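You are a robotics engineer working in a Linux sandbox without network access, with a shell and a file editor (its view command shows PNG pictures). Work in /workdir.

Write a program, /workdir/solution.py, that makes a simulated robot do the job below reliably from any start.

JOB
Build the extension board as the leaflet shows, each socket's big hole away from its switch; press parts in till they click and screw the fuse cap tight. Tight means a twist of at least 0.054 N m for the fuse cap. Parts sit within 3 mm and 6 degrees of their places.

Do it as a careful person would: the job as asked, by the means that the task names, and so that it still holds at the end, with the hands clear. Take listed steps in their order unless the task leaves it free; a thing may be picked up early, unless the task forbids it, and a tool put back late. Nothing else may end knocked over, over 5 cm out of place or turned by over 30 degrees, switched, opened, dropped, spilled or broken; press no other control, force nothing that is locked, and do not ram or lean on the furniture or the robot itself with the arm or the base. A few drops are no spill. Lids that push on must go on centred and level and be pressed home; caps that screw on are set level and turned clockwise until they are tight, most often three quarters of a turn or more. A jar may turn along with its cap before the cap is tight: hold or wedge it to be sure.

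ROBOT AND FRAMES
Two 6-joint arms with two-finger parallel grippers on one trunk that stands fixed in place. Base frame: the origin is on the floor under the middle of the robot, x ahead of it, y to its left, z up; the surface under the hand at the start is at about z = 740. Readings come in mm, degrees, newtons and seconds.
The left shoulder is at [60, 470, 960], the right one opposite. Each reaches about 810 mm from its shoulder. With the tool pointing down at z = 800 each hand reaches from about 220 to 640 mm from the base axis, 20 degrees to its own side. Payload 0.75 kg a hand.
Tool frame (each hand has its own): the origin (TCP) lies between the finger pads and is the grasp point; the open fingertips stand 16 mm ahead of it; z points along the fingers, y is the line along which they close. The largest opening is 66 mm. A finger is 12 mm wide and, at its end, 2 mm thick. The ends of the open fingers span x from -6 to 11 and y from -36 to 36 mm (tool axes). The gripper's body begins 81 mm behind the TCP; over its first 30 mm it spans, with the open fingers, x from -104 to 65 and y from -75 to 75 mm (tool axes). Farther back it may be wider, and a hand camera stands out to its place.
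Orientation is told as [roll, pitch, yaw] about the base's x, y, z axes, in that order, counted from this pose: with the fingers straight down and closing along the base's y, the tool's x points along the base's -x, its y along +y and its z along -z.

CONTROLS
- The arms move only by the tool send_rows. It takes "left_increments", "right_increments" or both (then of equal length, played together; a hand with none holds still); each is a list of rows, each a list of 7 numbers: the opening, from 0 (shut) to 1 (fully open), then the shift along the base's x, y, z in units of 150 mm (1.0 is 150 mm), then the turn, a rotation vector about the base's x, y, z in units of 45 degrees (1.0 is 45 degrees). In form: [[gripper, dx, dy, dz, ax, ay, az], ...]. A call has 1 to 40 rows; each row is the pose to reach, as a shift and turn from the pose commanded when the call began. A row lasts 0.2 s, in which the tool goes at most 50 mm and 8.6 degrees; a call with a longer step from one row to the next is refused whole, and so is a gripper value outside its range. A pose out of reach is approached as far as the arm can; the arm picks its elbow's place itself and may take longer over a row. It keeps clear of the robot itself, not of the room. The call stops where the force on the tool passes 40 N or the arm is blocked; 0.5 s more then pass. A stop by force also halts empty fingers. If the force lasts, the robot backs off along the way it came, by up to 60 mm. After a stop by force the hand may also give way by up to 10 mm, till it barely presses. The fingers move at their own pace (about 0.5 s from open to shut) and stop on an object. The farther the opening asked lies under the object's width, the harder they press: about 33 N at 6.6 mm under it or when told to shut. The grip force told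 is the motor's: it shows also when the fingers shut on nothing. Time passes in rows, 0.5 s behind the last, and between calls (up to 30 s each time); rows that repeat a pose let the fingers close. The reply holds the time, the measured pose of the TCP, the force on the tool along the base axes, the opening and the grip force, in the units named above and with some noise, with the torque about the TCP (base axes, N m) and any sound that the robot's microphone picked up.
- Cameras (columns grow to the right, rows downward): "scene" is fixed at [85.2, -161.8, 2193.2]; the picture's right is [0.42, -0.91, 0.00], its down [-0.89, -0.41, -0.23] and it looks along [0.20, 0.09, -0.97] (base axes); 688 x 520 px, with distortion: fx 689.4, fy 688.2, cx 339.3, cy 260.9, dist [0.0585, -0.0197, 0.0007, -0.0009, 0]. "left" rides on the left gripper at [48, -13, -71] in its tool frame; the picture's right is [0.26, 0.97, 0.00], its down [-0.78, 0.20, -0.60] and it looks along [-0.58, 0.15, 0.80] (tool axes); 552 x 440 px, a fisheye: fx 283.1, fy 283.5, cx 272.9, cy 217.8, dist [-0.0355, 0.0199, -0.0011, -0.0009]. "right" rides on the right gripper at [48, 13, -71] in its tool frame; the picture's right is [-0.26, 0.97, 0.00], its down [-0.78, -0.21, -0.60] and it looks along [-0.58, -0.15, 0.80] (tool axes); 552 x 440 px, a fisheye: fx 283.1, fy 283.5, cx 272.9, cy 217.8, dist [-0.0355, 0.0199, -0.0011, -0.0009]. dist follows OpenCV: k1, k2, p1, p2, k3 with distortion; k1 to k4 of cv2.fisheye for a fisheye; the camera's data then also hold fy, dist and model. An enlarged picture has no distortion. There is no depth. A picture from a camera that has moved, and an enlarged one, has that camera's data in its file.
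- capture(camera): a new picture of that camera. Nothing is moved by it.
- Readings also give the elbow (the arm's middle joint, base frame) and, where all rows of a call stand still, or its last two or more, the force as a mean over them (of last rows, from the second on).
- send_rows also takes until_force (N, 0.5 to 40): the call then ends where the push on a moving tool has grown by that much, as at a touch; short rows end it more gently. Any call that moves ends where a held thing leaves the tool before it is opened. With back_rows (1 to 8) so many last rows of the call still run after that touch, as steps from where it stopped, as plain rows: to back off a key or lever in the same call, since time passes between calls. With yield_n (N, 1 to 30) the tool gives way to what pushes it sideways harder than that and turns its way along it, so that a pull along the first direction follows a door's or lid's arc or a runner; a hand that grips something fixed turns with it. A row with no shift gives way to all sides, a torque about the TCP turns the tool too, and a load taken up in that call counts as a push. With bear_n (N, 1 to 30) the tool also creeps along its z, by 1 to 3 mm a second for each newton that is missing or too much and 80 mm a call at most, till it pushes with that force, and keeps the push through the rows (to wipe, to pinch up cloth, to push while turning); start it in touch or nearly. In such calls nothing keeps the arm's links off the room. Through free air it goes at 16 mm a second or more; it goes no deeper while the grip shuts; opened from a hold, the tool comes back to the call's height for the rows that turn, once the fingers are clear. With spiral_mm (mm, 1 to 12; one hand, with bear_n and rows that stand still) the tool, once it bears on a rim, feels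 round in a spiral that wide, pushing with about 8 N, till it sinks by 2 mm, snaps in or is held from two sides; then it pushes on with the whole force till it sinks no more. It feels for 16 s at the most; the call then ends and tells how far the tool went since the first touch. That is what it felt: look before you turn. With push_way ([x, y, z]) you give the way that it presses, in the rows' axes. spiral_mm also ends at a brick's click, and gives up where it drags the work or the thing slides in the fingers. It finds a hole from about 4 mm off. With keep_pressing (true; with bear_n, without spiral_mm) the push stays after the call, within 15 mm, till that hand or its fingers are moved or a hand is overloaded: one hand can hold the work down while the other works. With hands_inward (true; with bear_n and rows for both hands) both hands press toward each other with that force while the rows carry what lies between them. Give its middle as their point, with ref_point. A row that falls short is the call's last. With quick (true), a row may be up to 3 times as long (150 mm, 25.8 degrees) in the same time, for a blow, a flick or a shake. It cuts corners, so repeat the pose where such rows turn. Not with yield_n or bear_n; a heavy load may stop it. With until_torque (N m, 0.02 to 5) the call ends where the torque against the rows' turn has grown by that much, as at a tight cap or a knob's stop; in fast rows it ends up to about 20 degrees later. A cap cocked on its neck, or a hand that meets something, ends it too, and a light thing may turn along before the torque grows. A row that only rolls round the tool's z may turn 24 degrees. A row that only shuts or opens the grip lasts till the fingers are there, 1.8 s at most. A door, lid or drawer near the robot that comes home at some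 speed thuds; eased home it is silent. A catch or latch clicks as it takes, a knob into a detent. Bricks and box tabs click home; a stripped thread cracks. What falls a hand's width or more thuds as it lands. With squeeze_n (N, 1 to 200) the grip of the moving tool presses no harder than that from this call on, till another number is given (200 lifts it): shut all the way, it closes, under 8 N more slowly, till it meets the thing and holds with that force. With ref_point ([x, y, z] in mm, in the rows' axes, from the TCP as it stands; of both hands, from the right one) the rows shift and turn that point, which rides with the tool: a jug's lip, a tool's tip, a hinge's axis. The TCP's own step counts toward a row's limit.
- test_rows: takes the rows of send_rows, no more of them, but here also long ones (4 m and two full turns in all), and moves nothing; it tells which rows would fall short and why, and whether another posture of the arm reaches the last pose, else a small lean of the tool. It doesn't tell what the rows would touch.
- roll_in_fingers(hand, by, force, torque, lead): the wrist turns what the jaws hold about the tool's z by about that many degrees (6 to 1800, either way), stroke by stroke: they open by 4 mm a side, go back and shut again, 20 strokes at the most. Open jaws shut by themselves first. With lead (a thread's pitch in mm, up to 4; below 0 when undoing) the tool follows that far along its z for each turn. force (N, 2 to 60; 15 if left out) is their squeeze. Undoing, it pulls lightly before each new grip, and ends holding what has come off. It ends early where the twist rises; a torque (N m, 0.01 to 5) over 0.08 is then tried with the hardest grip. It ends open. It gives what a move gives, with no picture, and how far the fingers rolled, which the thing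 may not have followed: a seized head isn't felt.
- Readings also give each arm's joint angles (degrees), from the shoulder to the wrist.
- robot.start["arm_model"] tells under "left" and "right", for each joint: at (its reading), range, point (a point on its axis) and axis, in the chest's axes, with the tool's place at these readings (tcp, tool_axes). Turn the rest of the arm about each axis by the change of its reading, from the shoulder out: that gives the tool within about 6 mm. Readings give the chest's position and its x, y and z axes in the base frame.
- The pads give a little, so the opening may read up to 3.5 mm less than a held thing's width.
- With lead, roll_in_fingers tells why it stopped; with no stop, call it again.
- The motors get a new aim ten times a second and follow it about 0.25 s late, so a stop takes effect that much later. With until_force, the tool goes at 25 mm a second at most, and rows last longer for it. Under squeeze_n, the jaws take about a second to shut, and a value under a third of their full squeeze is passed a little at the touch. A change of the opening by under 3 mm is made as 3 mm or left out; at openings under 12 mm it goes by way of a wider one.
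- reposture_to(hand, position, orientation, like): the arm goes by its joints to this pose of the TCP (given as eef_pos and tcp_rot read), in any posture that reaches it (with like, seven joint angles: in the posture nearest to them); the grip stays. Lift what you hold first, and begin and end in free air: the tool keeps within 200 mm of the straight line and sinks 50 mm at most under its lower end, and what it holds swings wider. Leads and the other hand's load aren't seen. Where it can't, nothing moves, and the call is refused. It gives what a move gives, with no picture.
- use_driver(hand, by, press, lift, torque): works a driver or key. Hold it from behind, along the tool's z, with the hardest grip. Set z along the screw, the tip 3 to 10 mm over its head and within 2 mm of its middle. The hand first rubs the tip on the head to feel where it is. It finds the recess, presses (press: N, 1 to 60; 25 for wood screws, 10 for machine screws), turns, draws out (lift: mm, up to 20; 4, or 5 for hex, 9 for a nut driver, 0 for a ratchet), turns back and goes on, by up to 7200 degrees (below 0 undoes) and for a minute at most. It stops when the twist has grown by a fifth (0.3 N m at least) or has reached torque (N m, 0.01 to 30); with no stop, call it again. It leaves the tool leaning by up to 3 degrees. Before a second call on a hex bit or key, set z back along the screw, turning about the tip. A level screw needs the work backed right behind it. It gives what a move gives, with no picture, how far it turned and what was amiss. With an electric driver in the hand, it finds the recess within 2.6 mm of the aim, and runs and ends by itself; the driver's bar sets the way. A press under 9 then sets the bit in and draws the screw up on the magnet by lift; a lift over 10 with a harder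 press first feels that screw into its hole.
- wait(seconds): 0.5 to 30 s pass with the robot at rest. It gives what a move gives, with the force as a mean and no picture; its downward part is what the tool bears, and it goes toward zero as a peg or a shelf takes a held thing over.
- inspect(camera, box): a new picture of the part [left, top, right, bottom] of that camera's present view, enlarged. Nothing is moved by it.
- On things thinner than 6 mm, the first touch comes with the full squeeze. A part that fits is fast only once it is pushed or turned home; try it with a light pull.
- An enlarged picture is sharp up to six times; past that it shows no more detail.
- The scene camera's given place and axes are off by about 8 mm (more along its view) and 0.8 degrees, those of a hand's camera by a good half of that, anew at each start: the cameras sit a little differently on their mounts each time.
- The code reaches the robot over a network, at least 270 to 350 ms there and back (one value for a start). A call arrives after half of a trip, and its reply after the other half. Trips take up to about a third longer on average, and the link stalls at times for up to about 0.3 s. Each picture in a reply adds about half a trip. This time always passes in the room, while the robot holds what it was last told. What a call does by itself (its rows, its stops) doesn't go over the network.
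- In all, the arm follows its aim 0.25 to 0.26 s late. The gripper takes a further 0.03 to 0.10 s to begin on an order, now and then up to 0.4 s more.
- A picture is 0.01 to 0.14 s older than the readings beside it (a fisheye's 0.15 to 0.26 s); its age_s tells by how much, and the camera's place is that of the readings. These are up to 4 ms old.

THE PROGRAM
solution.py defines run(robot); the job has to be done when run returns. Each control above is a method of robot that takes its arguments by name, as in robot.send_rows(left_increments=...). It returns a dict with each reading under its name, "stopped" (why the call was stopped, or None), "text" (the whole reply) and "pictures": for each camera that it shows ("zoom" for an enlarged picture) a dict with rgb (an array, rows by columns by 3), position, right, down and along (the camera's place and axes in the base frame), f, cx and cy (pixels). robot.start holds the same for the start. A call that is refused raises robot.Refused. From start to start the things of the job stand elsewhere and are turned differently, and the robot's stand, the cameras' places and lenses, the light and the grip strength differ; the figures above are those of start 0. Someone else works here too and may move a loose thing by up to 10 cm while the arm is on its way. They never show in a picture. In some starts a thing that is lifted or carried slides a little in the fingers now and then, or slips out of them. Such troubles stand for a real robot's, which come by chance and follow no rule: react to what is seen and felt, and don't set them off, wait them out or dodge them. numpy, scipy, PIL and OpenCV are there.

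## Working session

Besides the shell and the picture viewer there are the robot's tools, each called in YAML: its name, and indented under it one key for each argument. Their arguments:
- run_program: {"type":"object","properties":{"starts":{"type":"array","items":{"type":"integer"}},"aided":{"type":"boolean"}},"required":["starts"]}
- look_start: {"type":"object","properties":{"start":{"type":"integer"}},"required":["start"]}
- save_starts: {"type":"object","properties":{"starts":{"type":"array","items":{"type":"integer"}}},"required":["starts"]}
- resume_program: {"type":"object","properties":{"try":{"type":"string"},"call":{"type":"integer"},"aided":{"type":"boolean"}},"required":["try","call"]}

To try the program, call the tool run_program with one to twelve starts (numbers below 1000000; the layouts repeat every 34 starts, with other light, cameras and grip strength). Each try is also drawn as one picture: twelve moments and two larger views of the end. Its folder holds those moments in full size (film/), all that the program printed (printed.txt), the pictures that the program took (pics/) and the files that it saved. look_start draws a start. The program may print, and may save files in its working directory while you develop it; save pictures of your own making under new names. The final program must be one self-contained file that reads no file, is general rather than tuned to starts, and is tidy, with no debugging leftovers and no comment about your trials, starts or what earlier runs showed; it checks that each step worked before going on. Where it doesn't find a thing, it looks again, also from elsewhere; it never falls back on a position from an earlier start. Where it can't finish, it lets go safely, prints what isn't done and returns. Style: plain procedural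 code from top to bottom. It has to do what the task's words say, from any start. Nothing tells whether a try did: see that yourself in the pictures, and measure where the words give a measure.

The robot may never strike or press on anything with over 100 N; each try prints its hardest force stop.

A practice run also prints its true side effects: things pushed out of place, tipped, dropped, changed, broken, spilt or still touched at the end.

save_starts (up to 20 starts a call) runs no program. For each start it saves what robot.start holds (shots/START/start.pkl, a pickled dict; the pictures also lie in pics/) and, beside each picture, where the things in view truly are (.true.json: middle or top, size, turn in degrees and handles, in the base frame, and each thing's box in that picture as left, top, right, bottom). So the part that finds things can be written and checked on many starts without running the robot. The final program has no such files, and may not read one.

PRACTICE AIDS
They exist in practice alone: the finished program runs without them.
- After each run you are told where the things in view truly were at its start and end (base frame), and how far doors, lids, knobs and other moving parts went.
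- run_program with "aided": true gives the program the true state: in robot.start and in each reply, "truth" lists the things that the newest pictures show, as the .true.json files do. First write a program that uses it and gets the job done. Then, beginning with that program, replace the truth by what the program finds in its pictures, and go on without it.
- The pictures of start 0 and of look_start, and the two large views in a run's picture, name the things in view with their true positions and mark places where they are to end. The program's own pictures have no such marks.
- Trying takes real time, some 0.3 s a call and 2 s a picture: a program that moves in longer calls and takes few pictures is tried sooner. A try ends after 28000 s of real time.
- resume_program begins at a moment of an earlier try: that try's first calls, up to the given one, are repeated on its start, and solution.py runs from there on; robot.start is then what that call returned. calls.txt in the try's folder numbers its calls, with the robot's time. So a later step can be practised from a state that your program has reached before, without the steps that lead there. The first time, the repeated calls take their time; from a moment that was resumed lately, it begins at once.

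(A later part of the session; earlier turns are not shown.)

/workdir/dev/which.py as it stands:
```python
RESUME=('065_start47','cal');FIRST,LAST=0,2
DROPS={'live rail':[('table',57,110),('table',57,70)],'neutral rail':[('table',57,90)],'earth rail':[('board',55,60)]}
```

View /workdir/v/m.jpg

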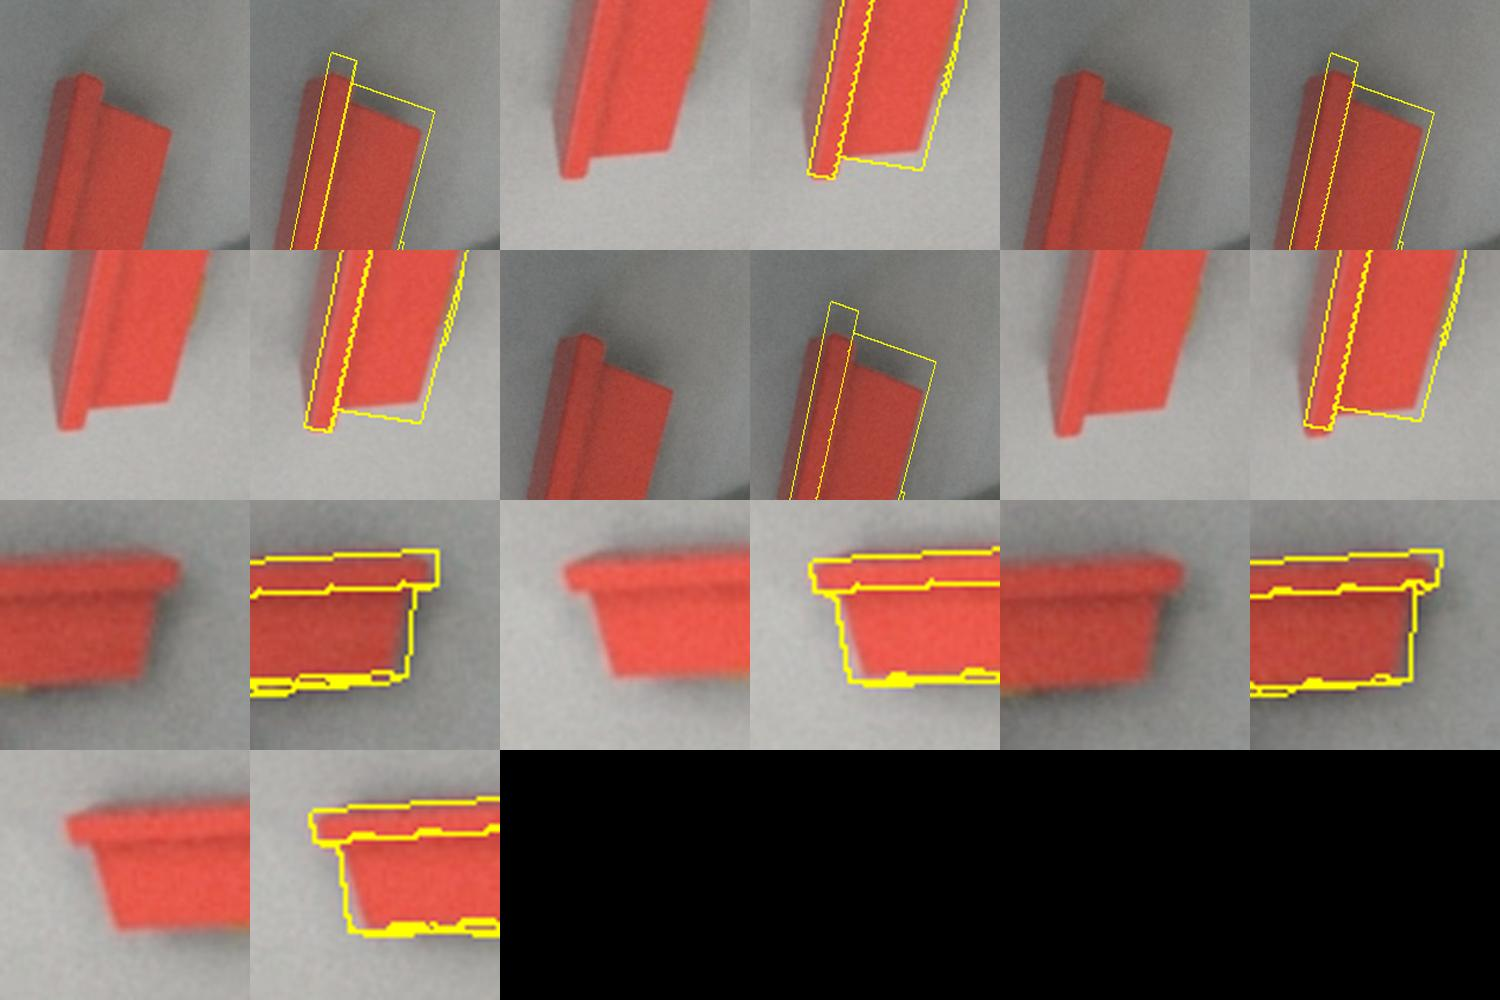

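```bash
cd /workdir && ls && ls src dev && wc -l src/* && cat build.sh && cat dev/dbg.py && cat dev/strip.py
```

```text
__pycache__
build.sh
dev
mont.py
pics
runs
shots
solution.py
src
src_049
src_bak_061
src_bak_064
src_bak_066
src_old
start0
v
dev:
a1.pkl
a1.py
a2.py
a3.py
a4.py
a5.py
a6.py
a7.py
a8.py
a9.py
an1.py
an2.py
an3.py
an4.py
b1.py
b2.py
b3.py
bundle.py
bundle2.py
dbg.py
dbg_moves.py
dropper.py
e1.py
e10.py
e11.py
e12.py
e13.py
e14.py
e15.py
e16.py
e17.py
e18.py
e19.py
e2.py
e20.py
e21.py
e22.py
e23.py
e24.py
e25.py
e26.py
e27.py
e28.py
e29.py
e3.py
e30.py
e31.py
e32.py
e4.py
e5.py
e50.py
e51.py
e52.py
e53.py
e6.py
e7.py
e8.py
e9.py
ed.py
f1.py
f2.py
f3.py
g1.py
g2.py
g3.py
handeye.pkl
ins.py
kin0.py
lg.py
m.py
par.sh
poke.py
r1.py
r_drop.py
r_first.py
r_fric.py
r_peck.py
r_rail.py
r_res.py
r_under.py
s1.py
s2.py
s3.py
s4.py
s5.py
strip.py
sum.sh
t1.py
t10.py
t11.py
t12.py
t13.py
t14.py
t15.py
t16.py
t17.py
t2.py
t3.py
t4.py
t5.py
t50.py
t51.py
t52.py
t53.py
t54.py
t55.py
t56.py
t6.py
t60.py
t61.py
t62.py
t63.py
t64.py
t65.py
t66.py
t67.py
t7.py
t70.py
t71.py
t8.py
t9.py
t_alias.py
t_cap.py
t_col.py
t_disc.py
t_hand.py
t_look.py
t_roll.py
t_round.py
t_seat.py
t_share.py
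t_up2.py
t_up3.py
t_upside.py
t_x.py
tilt.py
tracing.py
undef.py
util.py
v1.py
vutil.py
which.py
world0.pkl
world1.pkl
world11.pkl
world14.pkl
world17.pkl
world24.pkl
world25.pkl
world31.pkl
world32.pkl
world4.pkl
world8.pkl
world9.pkl
x1.py

src:
00_base.py
10_shapes.py
15_parts.py
20_vision.py
30_arms.py
40_looking.py
45_finding.py
50_clearance.py
55_moving.py
60_calibrating.py
65_planning.py
70_surveying.py
75_handling.py
80_inserting.py
85_screwing.py
90_main.py
   128 src/00_base.py
    88 src/10_shapes.py
   100 src/15_parts.py
   286 src/20_vision.py
   141 src/30_arms.py
   106 src/40_looking.py
   235 src/45_finding.py
    95 src/50_clearance.py
   184 src/55_moving.py
    70 src/60_calibrating.py
   237 src/65_planning.py
   179 src/70_surveying.py
   232 src/75_handling.py
   297 src/80_inserting.py
    58 src/85_screwing.py
   113 src/90_main.py
  2549 total
#!/bin/bash
cd /workdir; cat src/[0-9]*.py dev/tracing.py "$@" > solution.py; python3 -m py_compile solution.py
def off(world,arm,place): 
    P=inv(world['board']['pose']@place)@held_pose(arm);return np.r_[P[:3,3],rotvec(P[:3,:3])]
def cstate(world,arm,place,sg):
    F=FEET[arm['held']['kind']];a,b=F['size'];guide=F['guide']
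    M=inv(world['board']['pose']@place)@held_pose(arm);c=np.r_[sg*(a,b)/2,0]
    p=apply(M,c)-c
    return np.r_[(rz(-heading(sg))[:2,:2]@p[:2] if arm['held']['kind'] in ROUND else p[:2]*np.sign(sg))*np.sign(F['spare']),guide-p[2],rotvec(M[:3,:3])]
_scene_tiles=scene_tiles
def scene_tiles(world):
    tiles=_scene_tiles(world)
    if not os.path.exists('tiles.pkl'): pickle.dump([{k:v for k,v in t.items() if k!='smooth'} for t in tiles],open('tiles.pkl','wb'))
    return tiles
"""Makes the final solution.py out of src/."""
import glob,re,sys
t=''.join(open(f).read().rstrip('\n')+'\n\n\n' for f in sorted(glob.glob('/workdir/src/[0-9]*.py'))).rstrip('\n')+'\n'
t='\n'.join(l for l in t.split('\n') if not re.match(r'\s*(if not attempt: )?(trace|checkpoint)\(',l))
def sub(a,b):
    global t
    assert t.count(a)==1,(a,t.count(a));t=t.replace(a,b)
sub('    robot = Counted(robot)\n','')
sub('    TRACE["world"] = world\n','')
sub('        world["step"] = number\n','')
sub('''    build(world, 0)


def build(world, first):
    for number, (kind, place) in list(enumerate(STEPS))[first:]:''','''    for number, (kind, place) in enumerate(STEPS):''')
sub(', "merit": merit}','}')
t=re.sub(r'\n{4,}','\n\n\n',t)
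assert not re.search(r'trace|checkpoint|TRACE|Counted|cstate',t)
open(sys.argv[1] if len(sys.argv)>1 else '/workdir/solution.py','w').write(t)
compile(t,'solution.py','exec')
print(len(t.split('\n')),'lines')
```

```bash
cd /workdir && grep -n "def run" dev/dbg.py dev/tracing.py dev/r_rail.py dev/which.py; cat dev/tracing.py; cat src/00_base.py src/10_shapes.py src/15_parts.py
```

```text
dev/r_rail.py:24:def run(robot):
import pickle,time,os,sys
from PIL import Image
np.set_printoptions(precision=2,suppress=True,linewidth=220)
TRACE={'n':0,'world':None}
import builtins
def log(*a,**k):
    with open('log.txt','a') as f: builtins.print(*a,file=f)
def print(*a,**k):
    log(*a);builtins.print(*a,flush=True)
def trace(*a,picture=None,fits=()):
    tag=''
    if picture is not None:
        TRACE['n']+=1;tag='#%d'%TRACE['n']
        im=(255*(picture['rgb']/255.)**.7).astype(np.uint8)
        for r in fits:
            if r is None: continue
            px=project(picture,apply(r['pose'],r['edges']['points']))[0]
            for (u,v),m in zip(px,r['matched']):
                cv2.circle(im,(int(round(u)),int(round(v))),1,(0,255,0) if m>.5 else (255,0,255),-1)
        Image.fromarray(im).save('o%03d.jpg'%TRACE['n'],quality=88)
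        pickle.dump({'jpg':cv2.imencode('.jpg',picture['rgb'],[1,96])[1],**{k:v for k,v in picture.items() if k not in('rgb','smooth')},
           'fits':[r and r['pose'] for r in fits],'tag':a[:2],'arms':{h:{k:v for k,v in arm.items() if k!='lens'} for h,arm in TRACE['world']['arms'].items()},
           'things':TRACE['world']['things']},open('p%03d.pkl'%TRACE['n'],'wb'))
    log('[%d]'%TRACE['world']['robot'].calls,*[str(x).replace('np.float64','') for x in a],tag,flush=True)
KNOWN=('time_s','eef_pos','tcp_rot','wrist_force','mean force','moment','opening','gripper_force','joint angles','elbow','chest position','chest axes','stops so far')
class Counted:
    def __init__(s,robot,calls=0): s.r=robot;s.calls=calls;s.start=robot.start;s.Refused=robot.Refused;s.last=robot.start
    def __getattr__(s,name):
        def f(**k):
            r=getattr(s.r,name)(**k);s.calls+=1;s.last=r
            extra=[l for l in r['text'].split('\n') if l.split(':')[0].replace('left_','').replace('right_','') not in KNOWN and 'joints allow' not in l and name!='inspect']
            if extra: log('[%d] ROBOT'%s.calls,name,' | '.join(extra)[:400])
            return r
        return f
def checkpoint(world,name):
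    pickle.dump({**{k:v for k,v in world.items() if k not in('robot','room','table')},'table':np.packbits(world['table']),'calls':world['robot'].calls,'start':{'pictures':{'scene':world['robot'].start['pictures']['scene']}}},open('ck_%s.pkl'%name,'wb'))
    log('CHECKPOINT',name,world['robot'].calls)
def restore(robot,f):
    w=pickle.load(open(f,'rb'));w['robot']=Counted(robot,w['calls']);w['robot'].start=w['start'];TRACE['world']=w
    w['table']=np.unpackbits(w['table']).reshape(MAP_SIZE)>0;w['room']=room_heights(w);take_readings(w,robot.start);return w
TUNE={}
"""Builds the extension board with two arms.

Every part is found by fitting a small solid model to enlarged pictures. The scene camera
gives the map of the table; the hand cameras guide each grasp and each insertion.
Lengths are in mm, angles in degrees, and poses are 4 x 4 matrices in the base frame.
"""
import contextlib
import itertools

import cv2
import numpy as np
from scipy.linalg import block_diag
from scipy.optimize import linprog
from scipy.spatial.transform import Rotation

cv2.setNumThreads(1)

DEG = np.pi / 180
TABLE = 740.0
HANDS = ("left", "right")
UP = np.array([0.0, 0.0, 1.0])


class Setback(Exception):
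    """Something didn't go as planned: the hands are cleared and the table is looked over afresh."""


# ---------------------------------------------------------------- poses

def rot(vector):
    """Rotation matrix of a rotation vector in degrees."""
    return cv2.Rodrigues(np.asarray(vector, float) * DEG)[0]


def rotvec(R):
    return Rotation.from_matrix(R).as_rotvec() / DEG


def turn(axis, angle):
    """Rotation about one axis. Like the functions below it, it also takes whole arrays."""
    angle = np.asarray(angle) * DEG
    R = np.zeros((*angle.shape, 3, 3))
    i, j = (axis + 1) % 3, (axis + 2) % 3
    R[..., axis, axis] = 1
    R[..., i, i] = R[..., j, j] = np.cos(angle)
    R[..., j, i] = np.sin(angle)
    R[..., i, j] = -R[..., j, i]
    return R


def rx(angle):
    return turn(0, angle)


def ry(angle):
    return turn(1, angle)


def rz(angle):
    return turn(2, angle)


def pose(R=np.eye(3), p=(0, 0, 0)):
    T = np.zeros((*np.broadcast_shapes(R.shape[:-2], np.shape(p)[:-1]), 4, 4))
    T[..., :3, :3], T[..., :3, 3], T[..., 3, 3] = R, p, 1
    return T


def at(x, y, z, yaw=0.0):
    return pose(rz(yaw), (x, y, z))


def inv(T):
    R = T[..., :3, :3].swapaxes(-1, -2)
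    return pose(R, -(R @ T[..., :3, 3:])[..., 0])


def apply(T, points):
    return np.asarray(points, float) @ T[..., :3, :3].swapaxes(-1, -2) + (T[:, None, :3, 3] if T.ndim > 2 else T[:3, 3])


def shifted(T, shift):
    return pose(T[..., :3, :3], T[..., :3, 3] + shift)


def raised(T, height):
    return shifted(T, np.multiply.outer(height, UP))


def nudged(T, twist):
    """T shifted by twist[:3] and turned about its own origin by twist[3:], in base axes."""
    return pose(rot(twist[3:]) @ T[:3, :3], T[:3, 3] + twist[:3])


def twist_to(A, B):
    """The twist that nudges A onto B."""
    return np.r_[B[:3, 3] - A[:3, 3], rotvec(B[:3, :3] @ A[:3, :3].T)]


def norm(vector):
    return float(np.linalg.norm(vector))


def angle_between(a, b):
    return np.arctan2(norm(np.cross(a, b)), np.dot(a, b)) / DEG


def wrap(angle):
    return (angle + 180) % 360 - 180


def heading(vector):
    vector = np.asarray(vector)
    return np.arctan2(vector[..., 1], vector[..., 0]) / DEG


def lever(offset):
    """Carries a twist about one point over to a point that lies at this offset from it."""
    L = np.eye(6)
    L[:3, 3:] = np.cross(np.eye(3), offset).T * DEG
    return L


def spread(shift, turn):
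    """Covariance of a pose from the standard deviations of its shift and its turn."""
    return np.diag(np.r_[np.broadcast_to(shift, 3), np.broadcast_to(turn, 3)] ** 2.0)


# ---------------------------------------------------------------- solid models

NEAR = 12.0
COLOURS = {name: np.array(rgb, float) for name, rgb in {
    "table": (125, 125, 123), "shaded table": (103, 103, 102), "white": (210, 205, 195), "ivory": (185, 181, 168),
    "floor": (156, 152, 140), "shade": (68, 67, 63), "clip": (165, 160, 147), "grey": (135, 135, 135),
    "dark": (45, 46, 46), "black": (28, 28, 28), "steel": (170, 168, 165), "red": (175, 45, 36),
    "rocker": (155, 48, 42), "green": (52, 140, 65), "blue": (58, 110, 180), "orange": (195, 108, 38),
    "brass": (120, 92, 28), "wood": (146, 108, 66)}.items()}
OPPONENT = np.array([[0.58, 1.0, 0.6], [0.58, -1.0, 0.6], [0.58, 0.0, -1.2]], np.float32)


def rectangle(length, width, x=0.0, y=0.0, radius=0.0):
    corners = []
    for k, (sx, sy) in enumerate(((1, 1), (-1, 1), (-1, -1), (1, -1))):
        for angle in np.linspace(0, 90, 4 if radius > 2 else 2) if radius else (0,):
            corners.append((x + sx * (length / 2 - radius) + radius * np.cos((90 * k + angle) * DEG),
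                            y + sy * (width / 2 - radius) + radius * np.sin((90 * k + angle) * DEG)))
    return np.array(corners)


def circle(diameter, x=0.0, y=0.0):
    angles = np.arange(24) * 15 * DEG
    return np.c_[np.cos(angles), np.sin(angles)] * diameter * 0.503 + (x, y)


def level(outline, z):
    return np.c_[outline, np.full(len(outline), z)]


def patch(outline, z, colour):
    """A printed mark: one face that looks upward. A face is (rings, colour, starts a surface)."""
    return [([level(outline, z + 0.1)], colour, True)]


def walls(low, high, colour):
    """The faces between two rings; those that meet at a slight angle make one surface."""
    faces = []
    for k in range(len(low)):
        j = (k + 1) % len(low)
        corner = angle_between(low[k] - low[k - 1], low[j] - low[k]) > 35
        faces.append(([np.array([low[k], low[j], high[j], high[k]])], colour, corner or k == 0))
    return faces


def prism(outline, bottom, top, colour, holes=()):
    rings = [outline] + [hole[::-1] for hole in holes]
    faces = [([level(ring, top) for ring in rings], colour, True),
             ([level(ring[::-1], bottom) for ring in rings], colour, True)]
    for ring in rings:
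        faces += walls(level(ring, bottom), level(ring, top), colour)
    return faces


def lathe(profile, x=0.0, y=0.0):
    """A round part from (diameter, height, colour of the face that ends there), going up its outside."""
    rings = [level(circle(diameter, x, y), z) for diameter, z, _ in profile]
    faces = [([rings[0][::-1]], profile[0][2], True), ([rings[-1]], profile[-1][2], True)]
    for low, high, (diameter, z, colour) in zip(rings, rings[1:], profile[1:]):
        if low[0, 2] == z:
            faces.append(([low, high[::-1]] if low[0, 0] > high[0, 0] else [high[::-1], low], colour, True))
        else:
            faces += walls(low, high, colour)
    return faces


def placed(faces, T):
    return [([apply(T, ring) for ring in rings], colour, new) for rings, colour, new in faces]


def solid(faces):
    """Packs faces into the arrays that are drawn."""
    points, slices, normals, count = [], [], [], 0
    for rings, _, _ in faces:
        normal = np.cross(rings[0], np.roll(rings[0], -1, 0)).sum(0)
        normals.append(normal / norm(normal))
        slices.append([])
        for ring in rings:
            slices[-1].append(slice(count, count + len(ring)))
            points.append(ring)
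            count += len(ring)
    return {"points": np.vstack(points), "rings": slices, "normals": np.array(normals),
            "starts": np.array([rings[0].start for rings in slices]),
            "colours": np.array([COLOURS[colour] for _, colour, _ in faces]),
            "shiny": np.array([colour == "steel" for _, colour, _ in faces]),
            "surfaces": np.cumsum([new for _, _, new in faces]) - 1}


# ---------------------------------------------------------------- the parts
# The board's frame has its origin under the middle of the shell, x along its length away from the
# surge guard and y toward the sockets. Each part's frame has its origin under its middle.

COLUMNS = (-56, -4, 48, 100)
RAIL_PLACES = {"live rail": (-27, "red"), "neutral rail": (0, "dark"), "earth rail": (27, "green")}
SHELL_WALL = prism(rectangle(268, 112, radius=4.8), 0, 34, "ivory", [rectangle(260.3, 104.3)])


def shell_faces():
    faces = SHELL_WALL + prism(rectangle(260.8, 104.8), 0.5, 6, "floor")
    for y, colour in RAIL_PLACES.values():
        faces += patch(rectangle(168, 12, 20, y), 6, colour)
        for end in (1, -1):
            faces += prism(rectangle(3, 18.5, 20 + end * 102, y), 6, 13, "clip")
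            for side in (1, -1):
                faces += prism(rectangle(14, 2.8, 20 + end * 93.7, y + side * 8), 6, 13, "clip")
    faces += prism(rectangle(30.7, 46.5, -108), 6, 11.6, "clip", [rectangle(25, 41, -108)])
    return faces + patch(rectangle(22, 36, -108), 6, "orange")


def rail_faces(colour):
    faces = prism(rectangle(200, 12), 0, 3.5, colour) + prism(rectangle(196, 7.7), 3.5, 15.3, colour)
    faces += patch(rectangle(188, 2.2), 15.3, "brass")
    for k in range(4):
        faces += prism(rectangle(9, 5.4, (k - 1.5) * 52), 15.3, 16, "brass")
    return faces


def plate_holes(socket, switch, charger, holder, lamp):
    holes = [rectangle(*charger, -106, 24), circle(holder, -113, -30), circle(lamp, -86, -30)]
    for x in COLUMNS:
        holes += [rectangle(*socket, x, 24), rectangle(*switch, x, -30)]
    return holes


def module_faces(body, head, colour):
    """The edges are slightly rounded, so the boxes are drawn a trifle smaller than they are."""
    return (prism(rectangle(*np.subtract(body, 0.4)), 0.1, 16, "dark")
            + prism(rectangle(*np.subtract(head, 0.2), radius=1.1), 16, 27.9, colour))


def charger_faces():
    faces = module_faces((18, 40), (22, 45), "grey")
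    for y in (9.5, -9.5):
        faces += patch(rectangle(7, 13.6, 0, y), 27.9, "white") + patch(rectangle(5.4, 12, 0, y), 28, "black")
    return faces


FUSE_IN_BLOCK = at(55, 0, 4)


def block_faces():
    return prism(rectangle(159.8, 35.8, radius=1.5), 0, 16, "wood",
                 [circle(11.4, -55), circle(15.2, 0), circle(8.3, 55)])


# Sections of a finger in the tool's frame: z, its span in x, and its span outward from the pad.
FINGER = np.array([(16, -2.2, 7.8, 0, 1.7), (-14, -13.4, 13.5, 3.1, 15.6), (-35, -30, 26, 4, 25),
                   (-80, -33, 28, 4, 30)])


def finger_faces(opening):
    """The two fingers in the tool's frame, a little larger than they are."""
    faces = []
    for side in (1, -1):
        rings = []
        for z, x0, x1, y0, y1 in FINGER + (1, -1.2, 1.2, -0.8, 1):
            low, high = sorted((side * (opening / 2 + y0), side * (opening / 2 + y1)))
            rings.append(np.array([(x1, high, z), (x0, high, z), (x0, low, z), (x1, low, z)]))
        faces += [([rings[0]], "black", True)]
        for end, root in zip(rings, rings[1:]):
            faces += walls(root, end, "black")
    return faces


FACES = {
    "shell": shell_faces(),
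    **{name: rail_faces(colour) for name, (_, colour) in RAIL_PLACES.items()},
    "surge guard": prism(rectangle(23.8, 39.8, radius=1.2), 0.1, 15.9, "orange"),
    "frame": prism(rectangle(268, 112, radius=4.5), 5, 11, "dark",
                   plate_holes((37, 41), (19, 26), (19, 41), 15, 11)),
    "charger": charger_faces(),
    "socket": module_faces((36, 40), (44, 45), "white") + patch(circle(8.3, 0, 11.7), 27.9, "black")
    + patch(circle(5.9, 9.5, -10.5), 27.9, "black") + patch(circle(5.9, -9.5, -10.5), 27.9, "black"),
    "switch": module_faces((18, 25), (22, 30), "white") + prism(rectangle(15.8, 23.8), 27.9, 28.9, "rocker"),
    "holder": lathe([(11.6, 0, "dark"), (14, 1.2, "dark"), (14, 16, "dark"), (19.6, 16, "dark"), (19.6, 28, "dark"),
                     (12.1, 28, "dark"), (12.1, 36, "brass")]) + patch(circle(7), 36, "black"),
    "lamp": lathe([(8.2, 0, "dark"), (10, 1, "dark"), (10, 16, "dark"), (14, 16, "green"), (14, 28.4, "green"),
                   (11.1, 30, "green")]),
    "cover": prism(rectangle(268, 112, radius=4.8), 0, 10, "blue",
                   plate_holes((45.4, 46.4), (23.4, 31.4), (23.4, 46.4), 21, 15)),
    "fuse": lathe([(4.8, 0, "steel"), (6, 0.6, "steel"), (6, 7, "steel"), (5.8, 7.1, "white"), (5.8, 24.9, "white"),
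                   (6, 25, "steel"), (6, 31.4, "steel"), (4.8, 32, "steel")]),
    "cap": lathe([(22.3, 0, "dark"), (22.3, 22.3, "dark"), (20.4, 23.3, "dark")]),
    "block": block_faces(),
}
MODELS = {name: solid(faces) for name, faces in FACES.items()}
```

```bash
cd /workdir && cat src/40_looking.py src/45_finding.py
```

```text
# ---------------------------------------------------------------- pictures

def make_picture(rgb, f, centre, T):
    return {"rgb": rgb, "f": f, "centre": np.asarray(centre, float), "pose": T,
            "smooth": cv2.GaussianBlur(rgb.astype(np.float32), (0, 0), 1.0)}


def enlarge(world, camera, lens, points, largest):
    """Enlarged pictures that hold these points (camera frame), each of so many pixels' width at most."""
    points = points[points[:, 2] > NEAR]
    if not len(points):
        return []
    slopes = points[:, :2] / points[:, 2:]
    radius = np.linalg.norm(slopes, axis=1, keepdims=True) + 1e-9
    if camera == "scene":
        slopes = slopes * (1 + lens["dist"][0] * np.minimum(radius, 1) ** 2)
    else:
        slopes = slopes * np.arctan(radius) / radius
    pixels = slopes * lens["f"] + (lens["cx"], lens["cy"])
    size = np.array(lens["rgb"].shape[1::-1])
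    low, high = np.maximum(pixels.min(0), 0), np.minimum(pixels.max(0), size)
    if (high - low < 12).any():
        return []
    xs, ys = (np.linspace(a, b - 12, int((b - a) / largest) + 2).astype(int).tolist() for a, b in zip(low, high))
    zooms = [world["robot"].inspect(camera=camera, box=[x0, y0, x1 + 12, y1 + 12])["pictures"]["zoom"]
             for x0, x1 in zip(xs, xs[1:]) for y0, y1 in zip(ys, ys[1:])]
    return [make_picture(zoom["rgb"], zoom["f"], (zoom["cx"] - 0.5, zoom["cy"] - 0.5), given_pose(zoom))
            for zoom in zooms]


def lens_matrix(picture):
    (cx, cy), f = picture["centre"], picture["f"]
    return np.array([[f, 0, cx], [0, f, cy], [0, 0, 1]]) @ picture["pose"][:3, :3].T


def joined(pictures, view, size):
    """Pictures that were taken from one place, as another view from there of this width and height."""
    total, weight = np.zeros((*size[::-1], 3), np.float32), np.zeros(size[::-1], np.float32)
    for picture in pictures:
        H = lens_matrix(view) @ np.linalg.inv(lens_matrix(picture))
        inner = np.pad(np.ones(np.array(picture["rgb"].shape[:2]) - 4, np.uint8), 2)
        share = cv2.warpPerspective(cv2.distanceTransform(inner, cv2.DIST_L1, 3) ** 2, H, size.tolist())
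        total += cv2.warpPerspective(picture["rgb"], H, size.tolist()) * share[..., None]
        weight += share
    view = make_picture((total / (weight[..., None] + 1e-6)).astype(np.uint8), view["f"], view["centre"], view["pose"])
    return {**view, "covered": weight > 0.5}


def panorama(pictures):
    """Joins enlarged parts of one camera's view."""
    slopes = np.vstack([([(0, 0), picture["rgb"].shape[1::-1]] - picture["centre"]) / picture["f"]
                        for picture in pictures])
    slopes = np.clip(slopes, -1.7, 1.7)
    f = min(max(picture["f"] for picture in pictures), 1150 / np.ptp(slopes, axis=0).max())
    view = {"f": f, "centre": -slopes.min(0) * f, "pose": pictures[-1]["pose"]}
    return joined(pictures, view, (np.ptp(slopes, axis=0) * f).astype(int))


def hand_picture(world, arm, points, largest=330):
    pictures = enlarge(world, arm["hand"], arm["lens"], apply(inv(tool_pose(arm) @ arm["camera"]), points), largest)
    if not pictures:
        raise Setback(f"the {arm['hand']} camera doesn't look at the work")
    picture = panorama(pictures) if len(pictures) > 1 else pictures[0]
    read, given = forward(arm["hand"], arm["joints"]), shifted(picture["pose"], -arm["camera shift"])
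    creep = (given - read @ arm["camera"])[:3, 3]
    arm["joints"] = backward(arm["hand"], shifted(read, creep))
    picture["mounted"] = inv(forward(arm["hand"], arm["joints"])) @ given
    picture["pose"] = tool_pose(arm) @ arm["lens error"] @ picture["mounted"]
    return picture


def fingers(arm):
    """The fingers as a thing that hides others."""
    return solid(finger_faces(arm["opening"])), tool_pose(arm)


def surroundings(kind, T, margin):
    low, high = bounds(kind)
    return apply(T, box_corners(low - margin, high + margin))


def box_corners(low, high):
    return np.array([(x, y, z) for x in (low[0], high[0]) for y in (low[1], high[1]) for z in (low[2], high[2])])


def top_view(pictures, low, high):
    """Joins pictures that were taken from one place into a view straight down, a pixel to a mm of table."""
    eye = pictures[0]["pose"][:3, 3]
    view = {"f": eye[2] - TABLE, "centre": (np.array(high) - eye[:2])[::-1],
            "pose": pose(np.array([[0, -1, 0], [-1, 0, 0], [0, 0, -1.0]]), eye)}
    return joined(pictures, view, np.subtract(high, low).astype(int)[::-1])


WORK_LOW, WORK_HIGH = (150, -580), (810, 800)


def scene_tiles(world):
    lens, tiles = world["robot"].start["pictures"]["scene"], []
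    xs, ys = np.linspace(WORK_LOW[0], WORK_HIGH[0], 3), np.linspace(WORK_LOW[1], WORK_HIGH[1], 5)
    for x0, x1 in zip(xs, xs[1:]):
        for y0, y1 in zip(ys, ys[1:]):
            corners = box_corners((x0 - 10, y0 - 10, TABLE), (x1 + 10, y1 + 10, TABLE))
            tiles += enlarge(world, "scene", lens, apply(inv(given_pose(lens)), corners), 1000)
    return tiles


# ---------------------------------------------------------------- finding things on the table

COUNTS = {kind: 4 if kind in ("socket", "switch") else 1 for kind in MODELS}
LEAFLET_WIDTH = 430
STANDING = ("loose", "seated")
ROUND = ("holder", "lamp", "fuse", "cap")
PLATES = ("frame", "cover")
LONG = (*RAIL_PLACES, *PLATES)
# How each kind can rest: (tilt, turn about its own axis before the tilt), the usual way first.
RESTS = {kind: [(0, 0)] for kind in MODELS} | {kind: [(0, 0), (81.6, 90), (180, 0)] for kind in RAIL_PLACES} | {
    "switch": [(82.9, 0), (0, 0), (81.1, 90), (180, 0)],
    "charger": [(82.9, 0), (0, 0), (81.1, 90), (180, 0)],
    "socket": [(0, 0), (180, 0), (76, 0), (76, 180), (81.1, 90), (81.1, -90)],
    "surge guard": [(0, 0), (90, 0), (90, 90)],
    "holder": [(90, 0), (0, 0)],
    "lamp": [(90, 0), (0, 0), (180, 0)],
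    "fuse": [(90, 0)],
    "cap": [(0, 0), (90, 0), (180, 0)]}


def bounds(kind):
    points = MODELS[kind]["points"]
    return points.min(0), points.max(0)


def middle(kind):
    return np.mean(bounds(kind), 0)


def body_points(kind, spacing):
    """Points all through the box that holds a part."""
    lines = (np.linspace(a, b, int((b - a) / spacing) + 2) for a, b in zip(*bounds(kind)))
    return np.array(list(itertools.product(*lines)))


def resting(kind, rest):
    """The pose of a part that rests on z = 0, with its middle over the origin."""
    R = ry(rest[0]) @ rz(rest[1])
    lowest = 0 if kind == "frame" else (MODELS[kind]["points"] @ R[2]).min()
    return pose(R, (*-(R @ middle(kind))[:2], -lowest))


def centre_of(thing):
    return apply(thing["pose"], middle(thing["kind"]))


def tint(rgb):
    """How colours differ from the bare table's, in brightness and in hue."""
    return (np.sqrt(rgb / COLOURS["table"]) - 1).astype(np.float32) @ OPPONENT


def sharpened(contrast):
    """Weakens what has soft edges, as shadows have."""
    return contrast - 0.7 * cv2.GaussianBlur(contrast, (0, 0), 3, borderType=cv2.BORDER_CONSTANT)


def table_spot(view, pixel):
    eye = view["pose"][:3, 3]
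    return eye[:2] - (pixel - view["centre"])[..., ::-1] * (eye[2] - TABLE) / view["f"]


def add_contrast(view):
    """Takes the light and the table's own colour out of a top view, and marks the table's top in it."""
    size = view["rgb"].shape[1::-1]
    small = cv2.resize(view["smooth"], None, fx=1 / 6, fy=1 / 6, interpolation=cv2.INTER_AREA) + 1
    covered = cv2.resize(view["covered"] * 1.0, small.shape[1::-1], interpolation=cv2.INTER_AREA) > 0.99
    table = np.median(small[covered], 0) if covered.any() else COLOURS["table"]
    covered &= np.linalg.norm(tint(small / table * COLOURS["table"])[..., 1:], axis=2) < 0.1
    for tolerance in (0.3, 0.15, 0.1, 0.07):
        bare = (covered & (np.linalg.norm(tint(small / table * COLOURS["table"]), axis=2) < tolerance))[..., None]
        table = ((cv2.GaussianBlur(small * bare, (0, 0), 8) + 1e-3 * table)
                 / (cv2.GaussianBlur(np.float32(bare), (0, 0), 8)[..., None] + 1e-3))
    top = cv2.findNonZero(cv2.morphologyEx(np.uint8(bare), cv2.MORPH_OPEN, np.ones((5, 5))))
    view["on table"] = np.zeros(size[::-1], np.uint8)
    if top is not None:
        cv2.fillConvexPoly(view["on table"], cv2.convexHull(top) * 6 + 3, 1)
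    view["contrast"] = tint(view["smooth"] / cv2.resize(table, size) * COLOURS["table"]) * view["covered"][..., None]
    return view


def template(view, model, T, border):
    """A part's expected contrast, the pixels that count (it and a border), and their window."""
    pixels = project(view, apply(T, model["points"]))[0]
    window = (*(pixels.min(0) - border - 1).astype(int), *(pixels.max(0) + border + 2).astype(int))
    _, faces, colours, _, _ = draw(view, [(model, T)], window)
    mask = cv2.dilate(np.float32(faces > 0), cv2.getStructuringElement(cv2.MORPH_ELLIPSE, (2 * border + 1,) * 2))
    return cv2.GaussianBlur(tint(colours)[faces], (0, 0), 0.8) * mask[..., None], mask, window


def crop(image, window):
    x0, y0, x1, y1 = window
    return cv2.warpAffine(image, np.float32([[1, 0, -x0], [0, 1, -y0]]), (int(x1 - x0), int(y1 - y0)),
                          flags=cv2.INTER_NEAREST)


def likeness(view, model, T):
    """1 where the view shows just this part in this pose, 0 where it shows bare table."""
    expected, mask, window = template(view, model, T, 3)
    seen = crop(view["contrast"], window) * mask[..., None]
    expected *= np.maximum(crop(np.float32(view["covered"]), window), 0.5)[..., None]
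    return 2 * np.sum(seen * expected) / (np.sum(seen ** 2) + np.sum(expected ** 2))


def candidates(view, model, rest, yaws):
    """Poses at which templates of a part in this resting pose match the view, the best first."""
    size = np.ptp(model["points"], axis=0)
    scale = 4 if size[1] > 100 else 3 if size[0] > 100 else 2
    contrast = sharpened(cv2.resize(view["contrast"], None, fx=1 / scale, fy=1 / scale, interpolation=cv2.INTER_AREA))
    coarse = {"f": view["f"] / scale, "centre": (view["centre"] + 0.5) / scale - 0.5, "pose": view["pose"]}
    energy = (contrast ** 2).sum(2)
    allowed = cv2.resize(cv2.erode(view["on table"], np.ones((13, 13))), energy.shape[::-1],
                         interpolation=cv2.INTER_NEAREST)
    cell = int(coarse["f"] * min(8 / size[2], 0.5))
    found = []
    for v in range(0, energy.shape[0], cell):
        for u in range(0, energy.shape[1], cell):
            shape = np.array(energy[v:v + cell, u:u + cell].shape[::-1])
            if (energy * allowed)[max(v - 8, 0):v + cell + 8, max(u - 8, 0):u + cell + 8].max() < 0.05:
                continue
            spot = table_spot(coarse, (u, v) + shape // 2)
            scores = []
            for yaw in yaws:
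                expected, mask, window = template(coarse, model, at(*spot, TABLE, yaw) @ rest, 2)
                expected = sharpened(expected) * mask[..., None]
                window = window + np.r_[-(shape // 2), shape - 1 - shape // 2]
                cross = cv2.matchTemplate(crop(contrast, window), expected, cv2.TM_CCORR)
                power = cv2.matchTemplate(crop(energy, window), mask, cv2.TM_CCORR)
                scores.append(2 * cross / (power + np.sum(expected ** 2)))
            best = np.max(scores, 0) * allowed[v:v + cell, u:u + cell]
            for row, column in np.argwhere((best > 0.3) & (best == cv2.dilate(best, np.ones((9, 9))))):
                spot = table_spot(coarse, np.array([u + column, v + row]))
                yaw = yaws[np.argmax([score[row, column] for score in scores])]
                found.append((best[row, column], at(*spot, TABLE, yaw) @ rest))
    return [T for _, T in sorted(found, key=lambda match: -match[0])]


def lookalikes(kind, T):
    """This pose and those that look much like it."""
    if kind == "socket":
        return list(T @ pose(rz(np.arange(0, 360, 45))))
    if kind == "block":
        return list(T @ pose(rz([0, 180])))
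    if kind in ("charger", "switch") and abs(T[2, 2]) < 0.7:
        pivot = pose(p=apply(T, (0, 0, 8 if kind == "charger" else 22)))
        return [T, pivot @ pose(rz(180)) @ inv(pivot) @ T]
    return [T]


def matches(view, kind, model, rest, count):
    """The best few places of a part in a view, fitted to the edges there: (merit, pose) for each."""
    size = np.ptp(model["points"], axis=0)
    yaws = np.arange(0, 180 if kind in (*RAIL_PLACES, "surge guard") and rest[0] % 180 == 0 else 360,
                     360 if kind in ROUND and rest[0] % 180 == 0 else 15 if size[0] < 100 else 3 if size[1] < 20 else 6)
    tried = []
    for T in candidates(view, model, resting(kind, rest), yaws):
        if len(tried) < count and all(norm((T - other)[:3, 3]) > size[0] / 5 + 4 for other in tried):
            tried.append(T)
    fits = [refine(view, model, T, T, spread((5, 5, 2), (1, 1, 8)), reaches=(6, 3, 2))
            for rough in tried for T in lookalikes(kind, rough)]
    if size[0] > 100:
        fits += [locate(view, model, T, spread((3, 3, 1), (0.6, 0.6, 2)), reaches=(3, 2)) for T in tried]
    return [((likeness(view, model, fit["pose"]) + fit["score"]) / 2, fit["pose"]) for fit in fits if fit]


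def settled(kind, T, eye):
    """The nearest pose in which a part rests on the table, along the line of sight."""
    rest = min((resting(kind, rest) for rest in RESTS[kind]), key=lambda rest: rest_error(kind, rest, T))
    centre, height = apply(T, middle(kind)), TABLE + apply(rest, middle(kind))[2]
    centre = eye + (centre - eye) * (height - eye[2]) / (centre[2] - eye[2])
    if kind in ROUND:
        yaw = heading(T[:3, 2]) if abs(rest[2, 2]) < 0.5 else 0
    else:
        yaw = heading((T[:3, :3] @ rest[:3, :3].T)[:, 0])
    return at(*centre[:2], TABLE, yaw) @ rest


def rest_error(kind, rest, T):
    return abs(rest[2, 2] - T[2, 2]) if kind in ROUND else norm(rest[2, :3] - T[2, :3])


def cover_up(view, outline):
    """Blanks what is explained already, so that no other part is found in it."""
    hull = cv2.convexHull(np.rint(outline).astype(np.int32))
    cv2.fillConvexPoly(view["contrast"], hull, (0, 0, 0))
    cv2.polylines(view["contrast"], [hull], True, (0, 0, 0), 3)


def silhouette(view, thing):
    return project(view, apply(thing["pose"], MODELS[thing["kind"]]["points"]))[0]


def find_leaflet(view):
    """The middle of the leaflet's foot, with x pointing behind it: the nearest long edge with light behind."""
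    light = cv2.blur(view["contrast"][..., 0], (5, 1))
    edge = np.float32(np.roll(light, 2, 0) - np.roll(light, -2, 0) > 0.06)
    lines = []
    for yaw in np.arange(-20, 20, 0.5):
        x, y = np.mgrid[540:820, -500:800]
        spots = apply(at(0, 0, TABLE, yaw), np.stack([x, y, 0 * x], -1))
        cover = cv2.blur(cv2.remap(edge, project(view, spots)[0].astype(np.float32), None, cv2.INTER_NEAREST),
                         (LEAFLET_WIDTH, 1), borderType=cv2.BORDER_CONSTANT)
        lines += [(cover[k].max(), at(0, 0, TABLE, yaw) @ at(x[k, 0], y[0, cover[k].argmax()], 0))
                  for k in np.argsort(-cover.max(1))[:12]]
    best = max(cover for cover, _ in lines)
    if best < 0.5:
        raise Setback("the leaflet isn't to be seen")
    return min((foot for cover, foot in lines if cover > 0.92 * best), key=lambda foot: foot[0, 3])


def fence_off(world, view):
    """Nothing is looked for at the robot's stand or the wall, nor on or behind the leaflet, which shows all parts."""
    side = LEAFLET_WIDTH / 2
    leaflet = apply(world["leaflet"], [(x, y, z) for x, z in ((5, 0), (400, 0), (75, 140)) for y in (-side, side)])
    wall = box_corners((0, world["wall"] - 20, TABLE), (1000, world["wall"] + 500, TABLE))
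    for outline in (leaflet, wall, box_corners((0, -700, TABLE), (190, 900, TABLE))):
        cv2.fillConvexPoly(view["on table"], cv2.convexHull(np.rint(project(view, outline)[0]).astype(np.int32)), 0)


def find_things(view, wanted, rests=1):
    """Finds up to so many of each kind, in so many ways of resting. Large kinds could hide small ones."""
    found = []
    for kinds in (["shell"], ["cover", "frame", "block"], [*RAIL_PLACES, "socket"],
                  ["surge guard", "switch", "holder", "charger", "lamp", "cap"], ["fuse"]):
        ranked = [(merit, T, kind, likeness(view, MODELS[kind], T))
                  for kind in kinds if wanted.get(kind) for rest in RESTS[kind][:rests]
                  for merit, T in matches(view, kind, MODELS[kind], rest, wanted[kind] + 11 + 60 // len(wanted) ** 2)]
        for merit, T, kind, whole in sorted(ranked, key=lambda match: -match[0]):
            lacking = sum(thing["kind"] == kind for thing in found) < wanted[kind]
            if lacking and merit > (0.55 if kind == "shell" else 0.6) and likeness(view, MODELS[kind], T) > whole - 0.1:
                found.append({"kind": kind, "pose": settled(kind, T, view["pose"][:3, 3]), "state": "loose",
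                              "doubted": merit < 0.8, "merit": merit})
                cover_up(view, silhouette(view, found[-1]))
    return found
```

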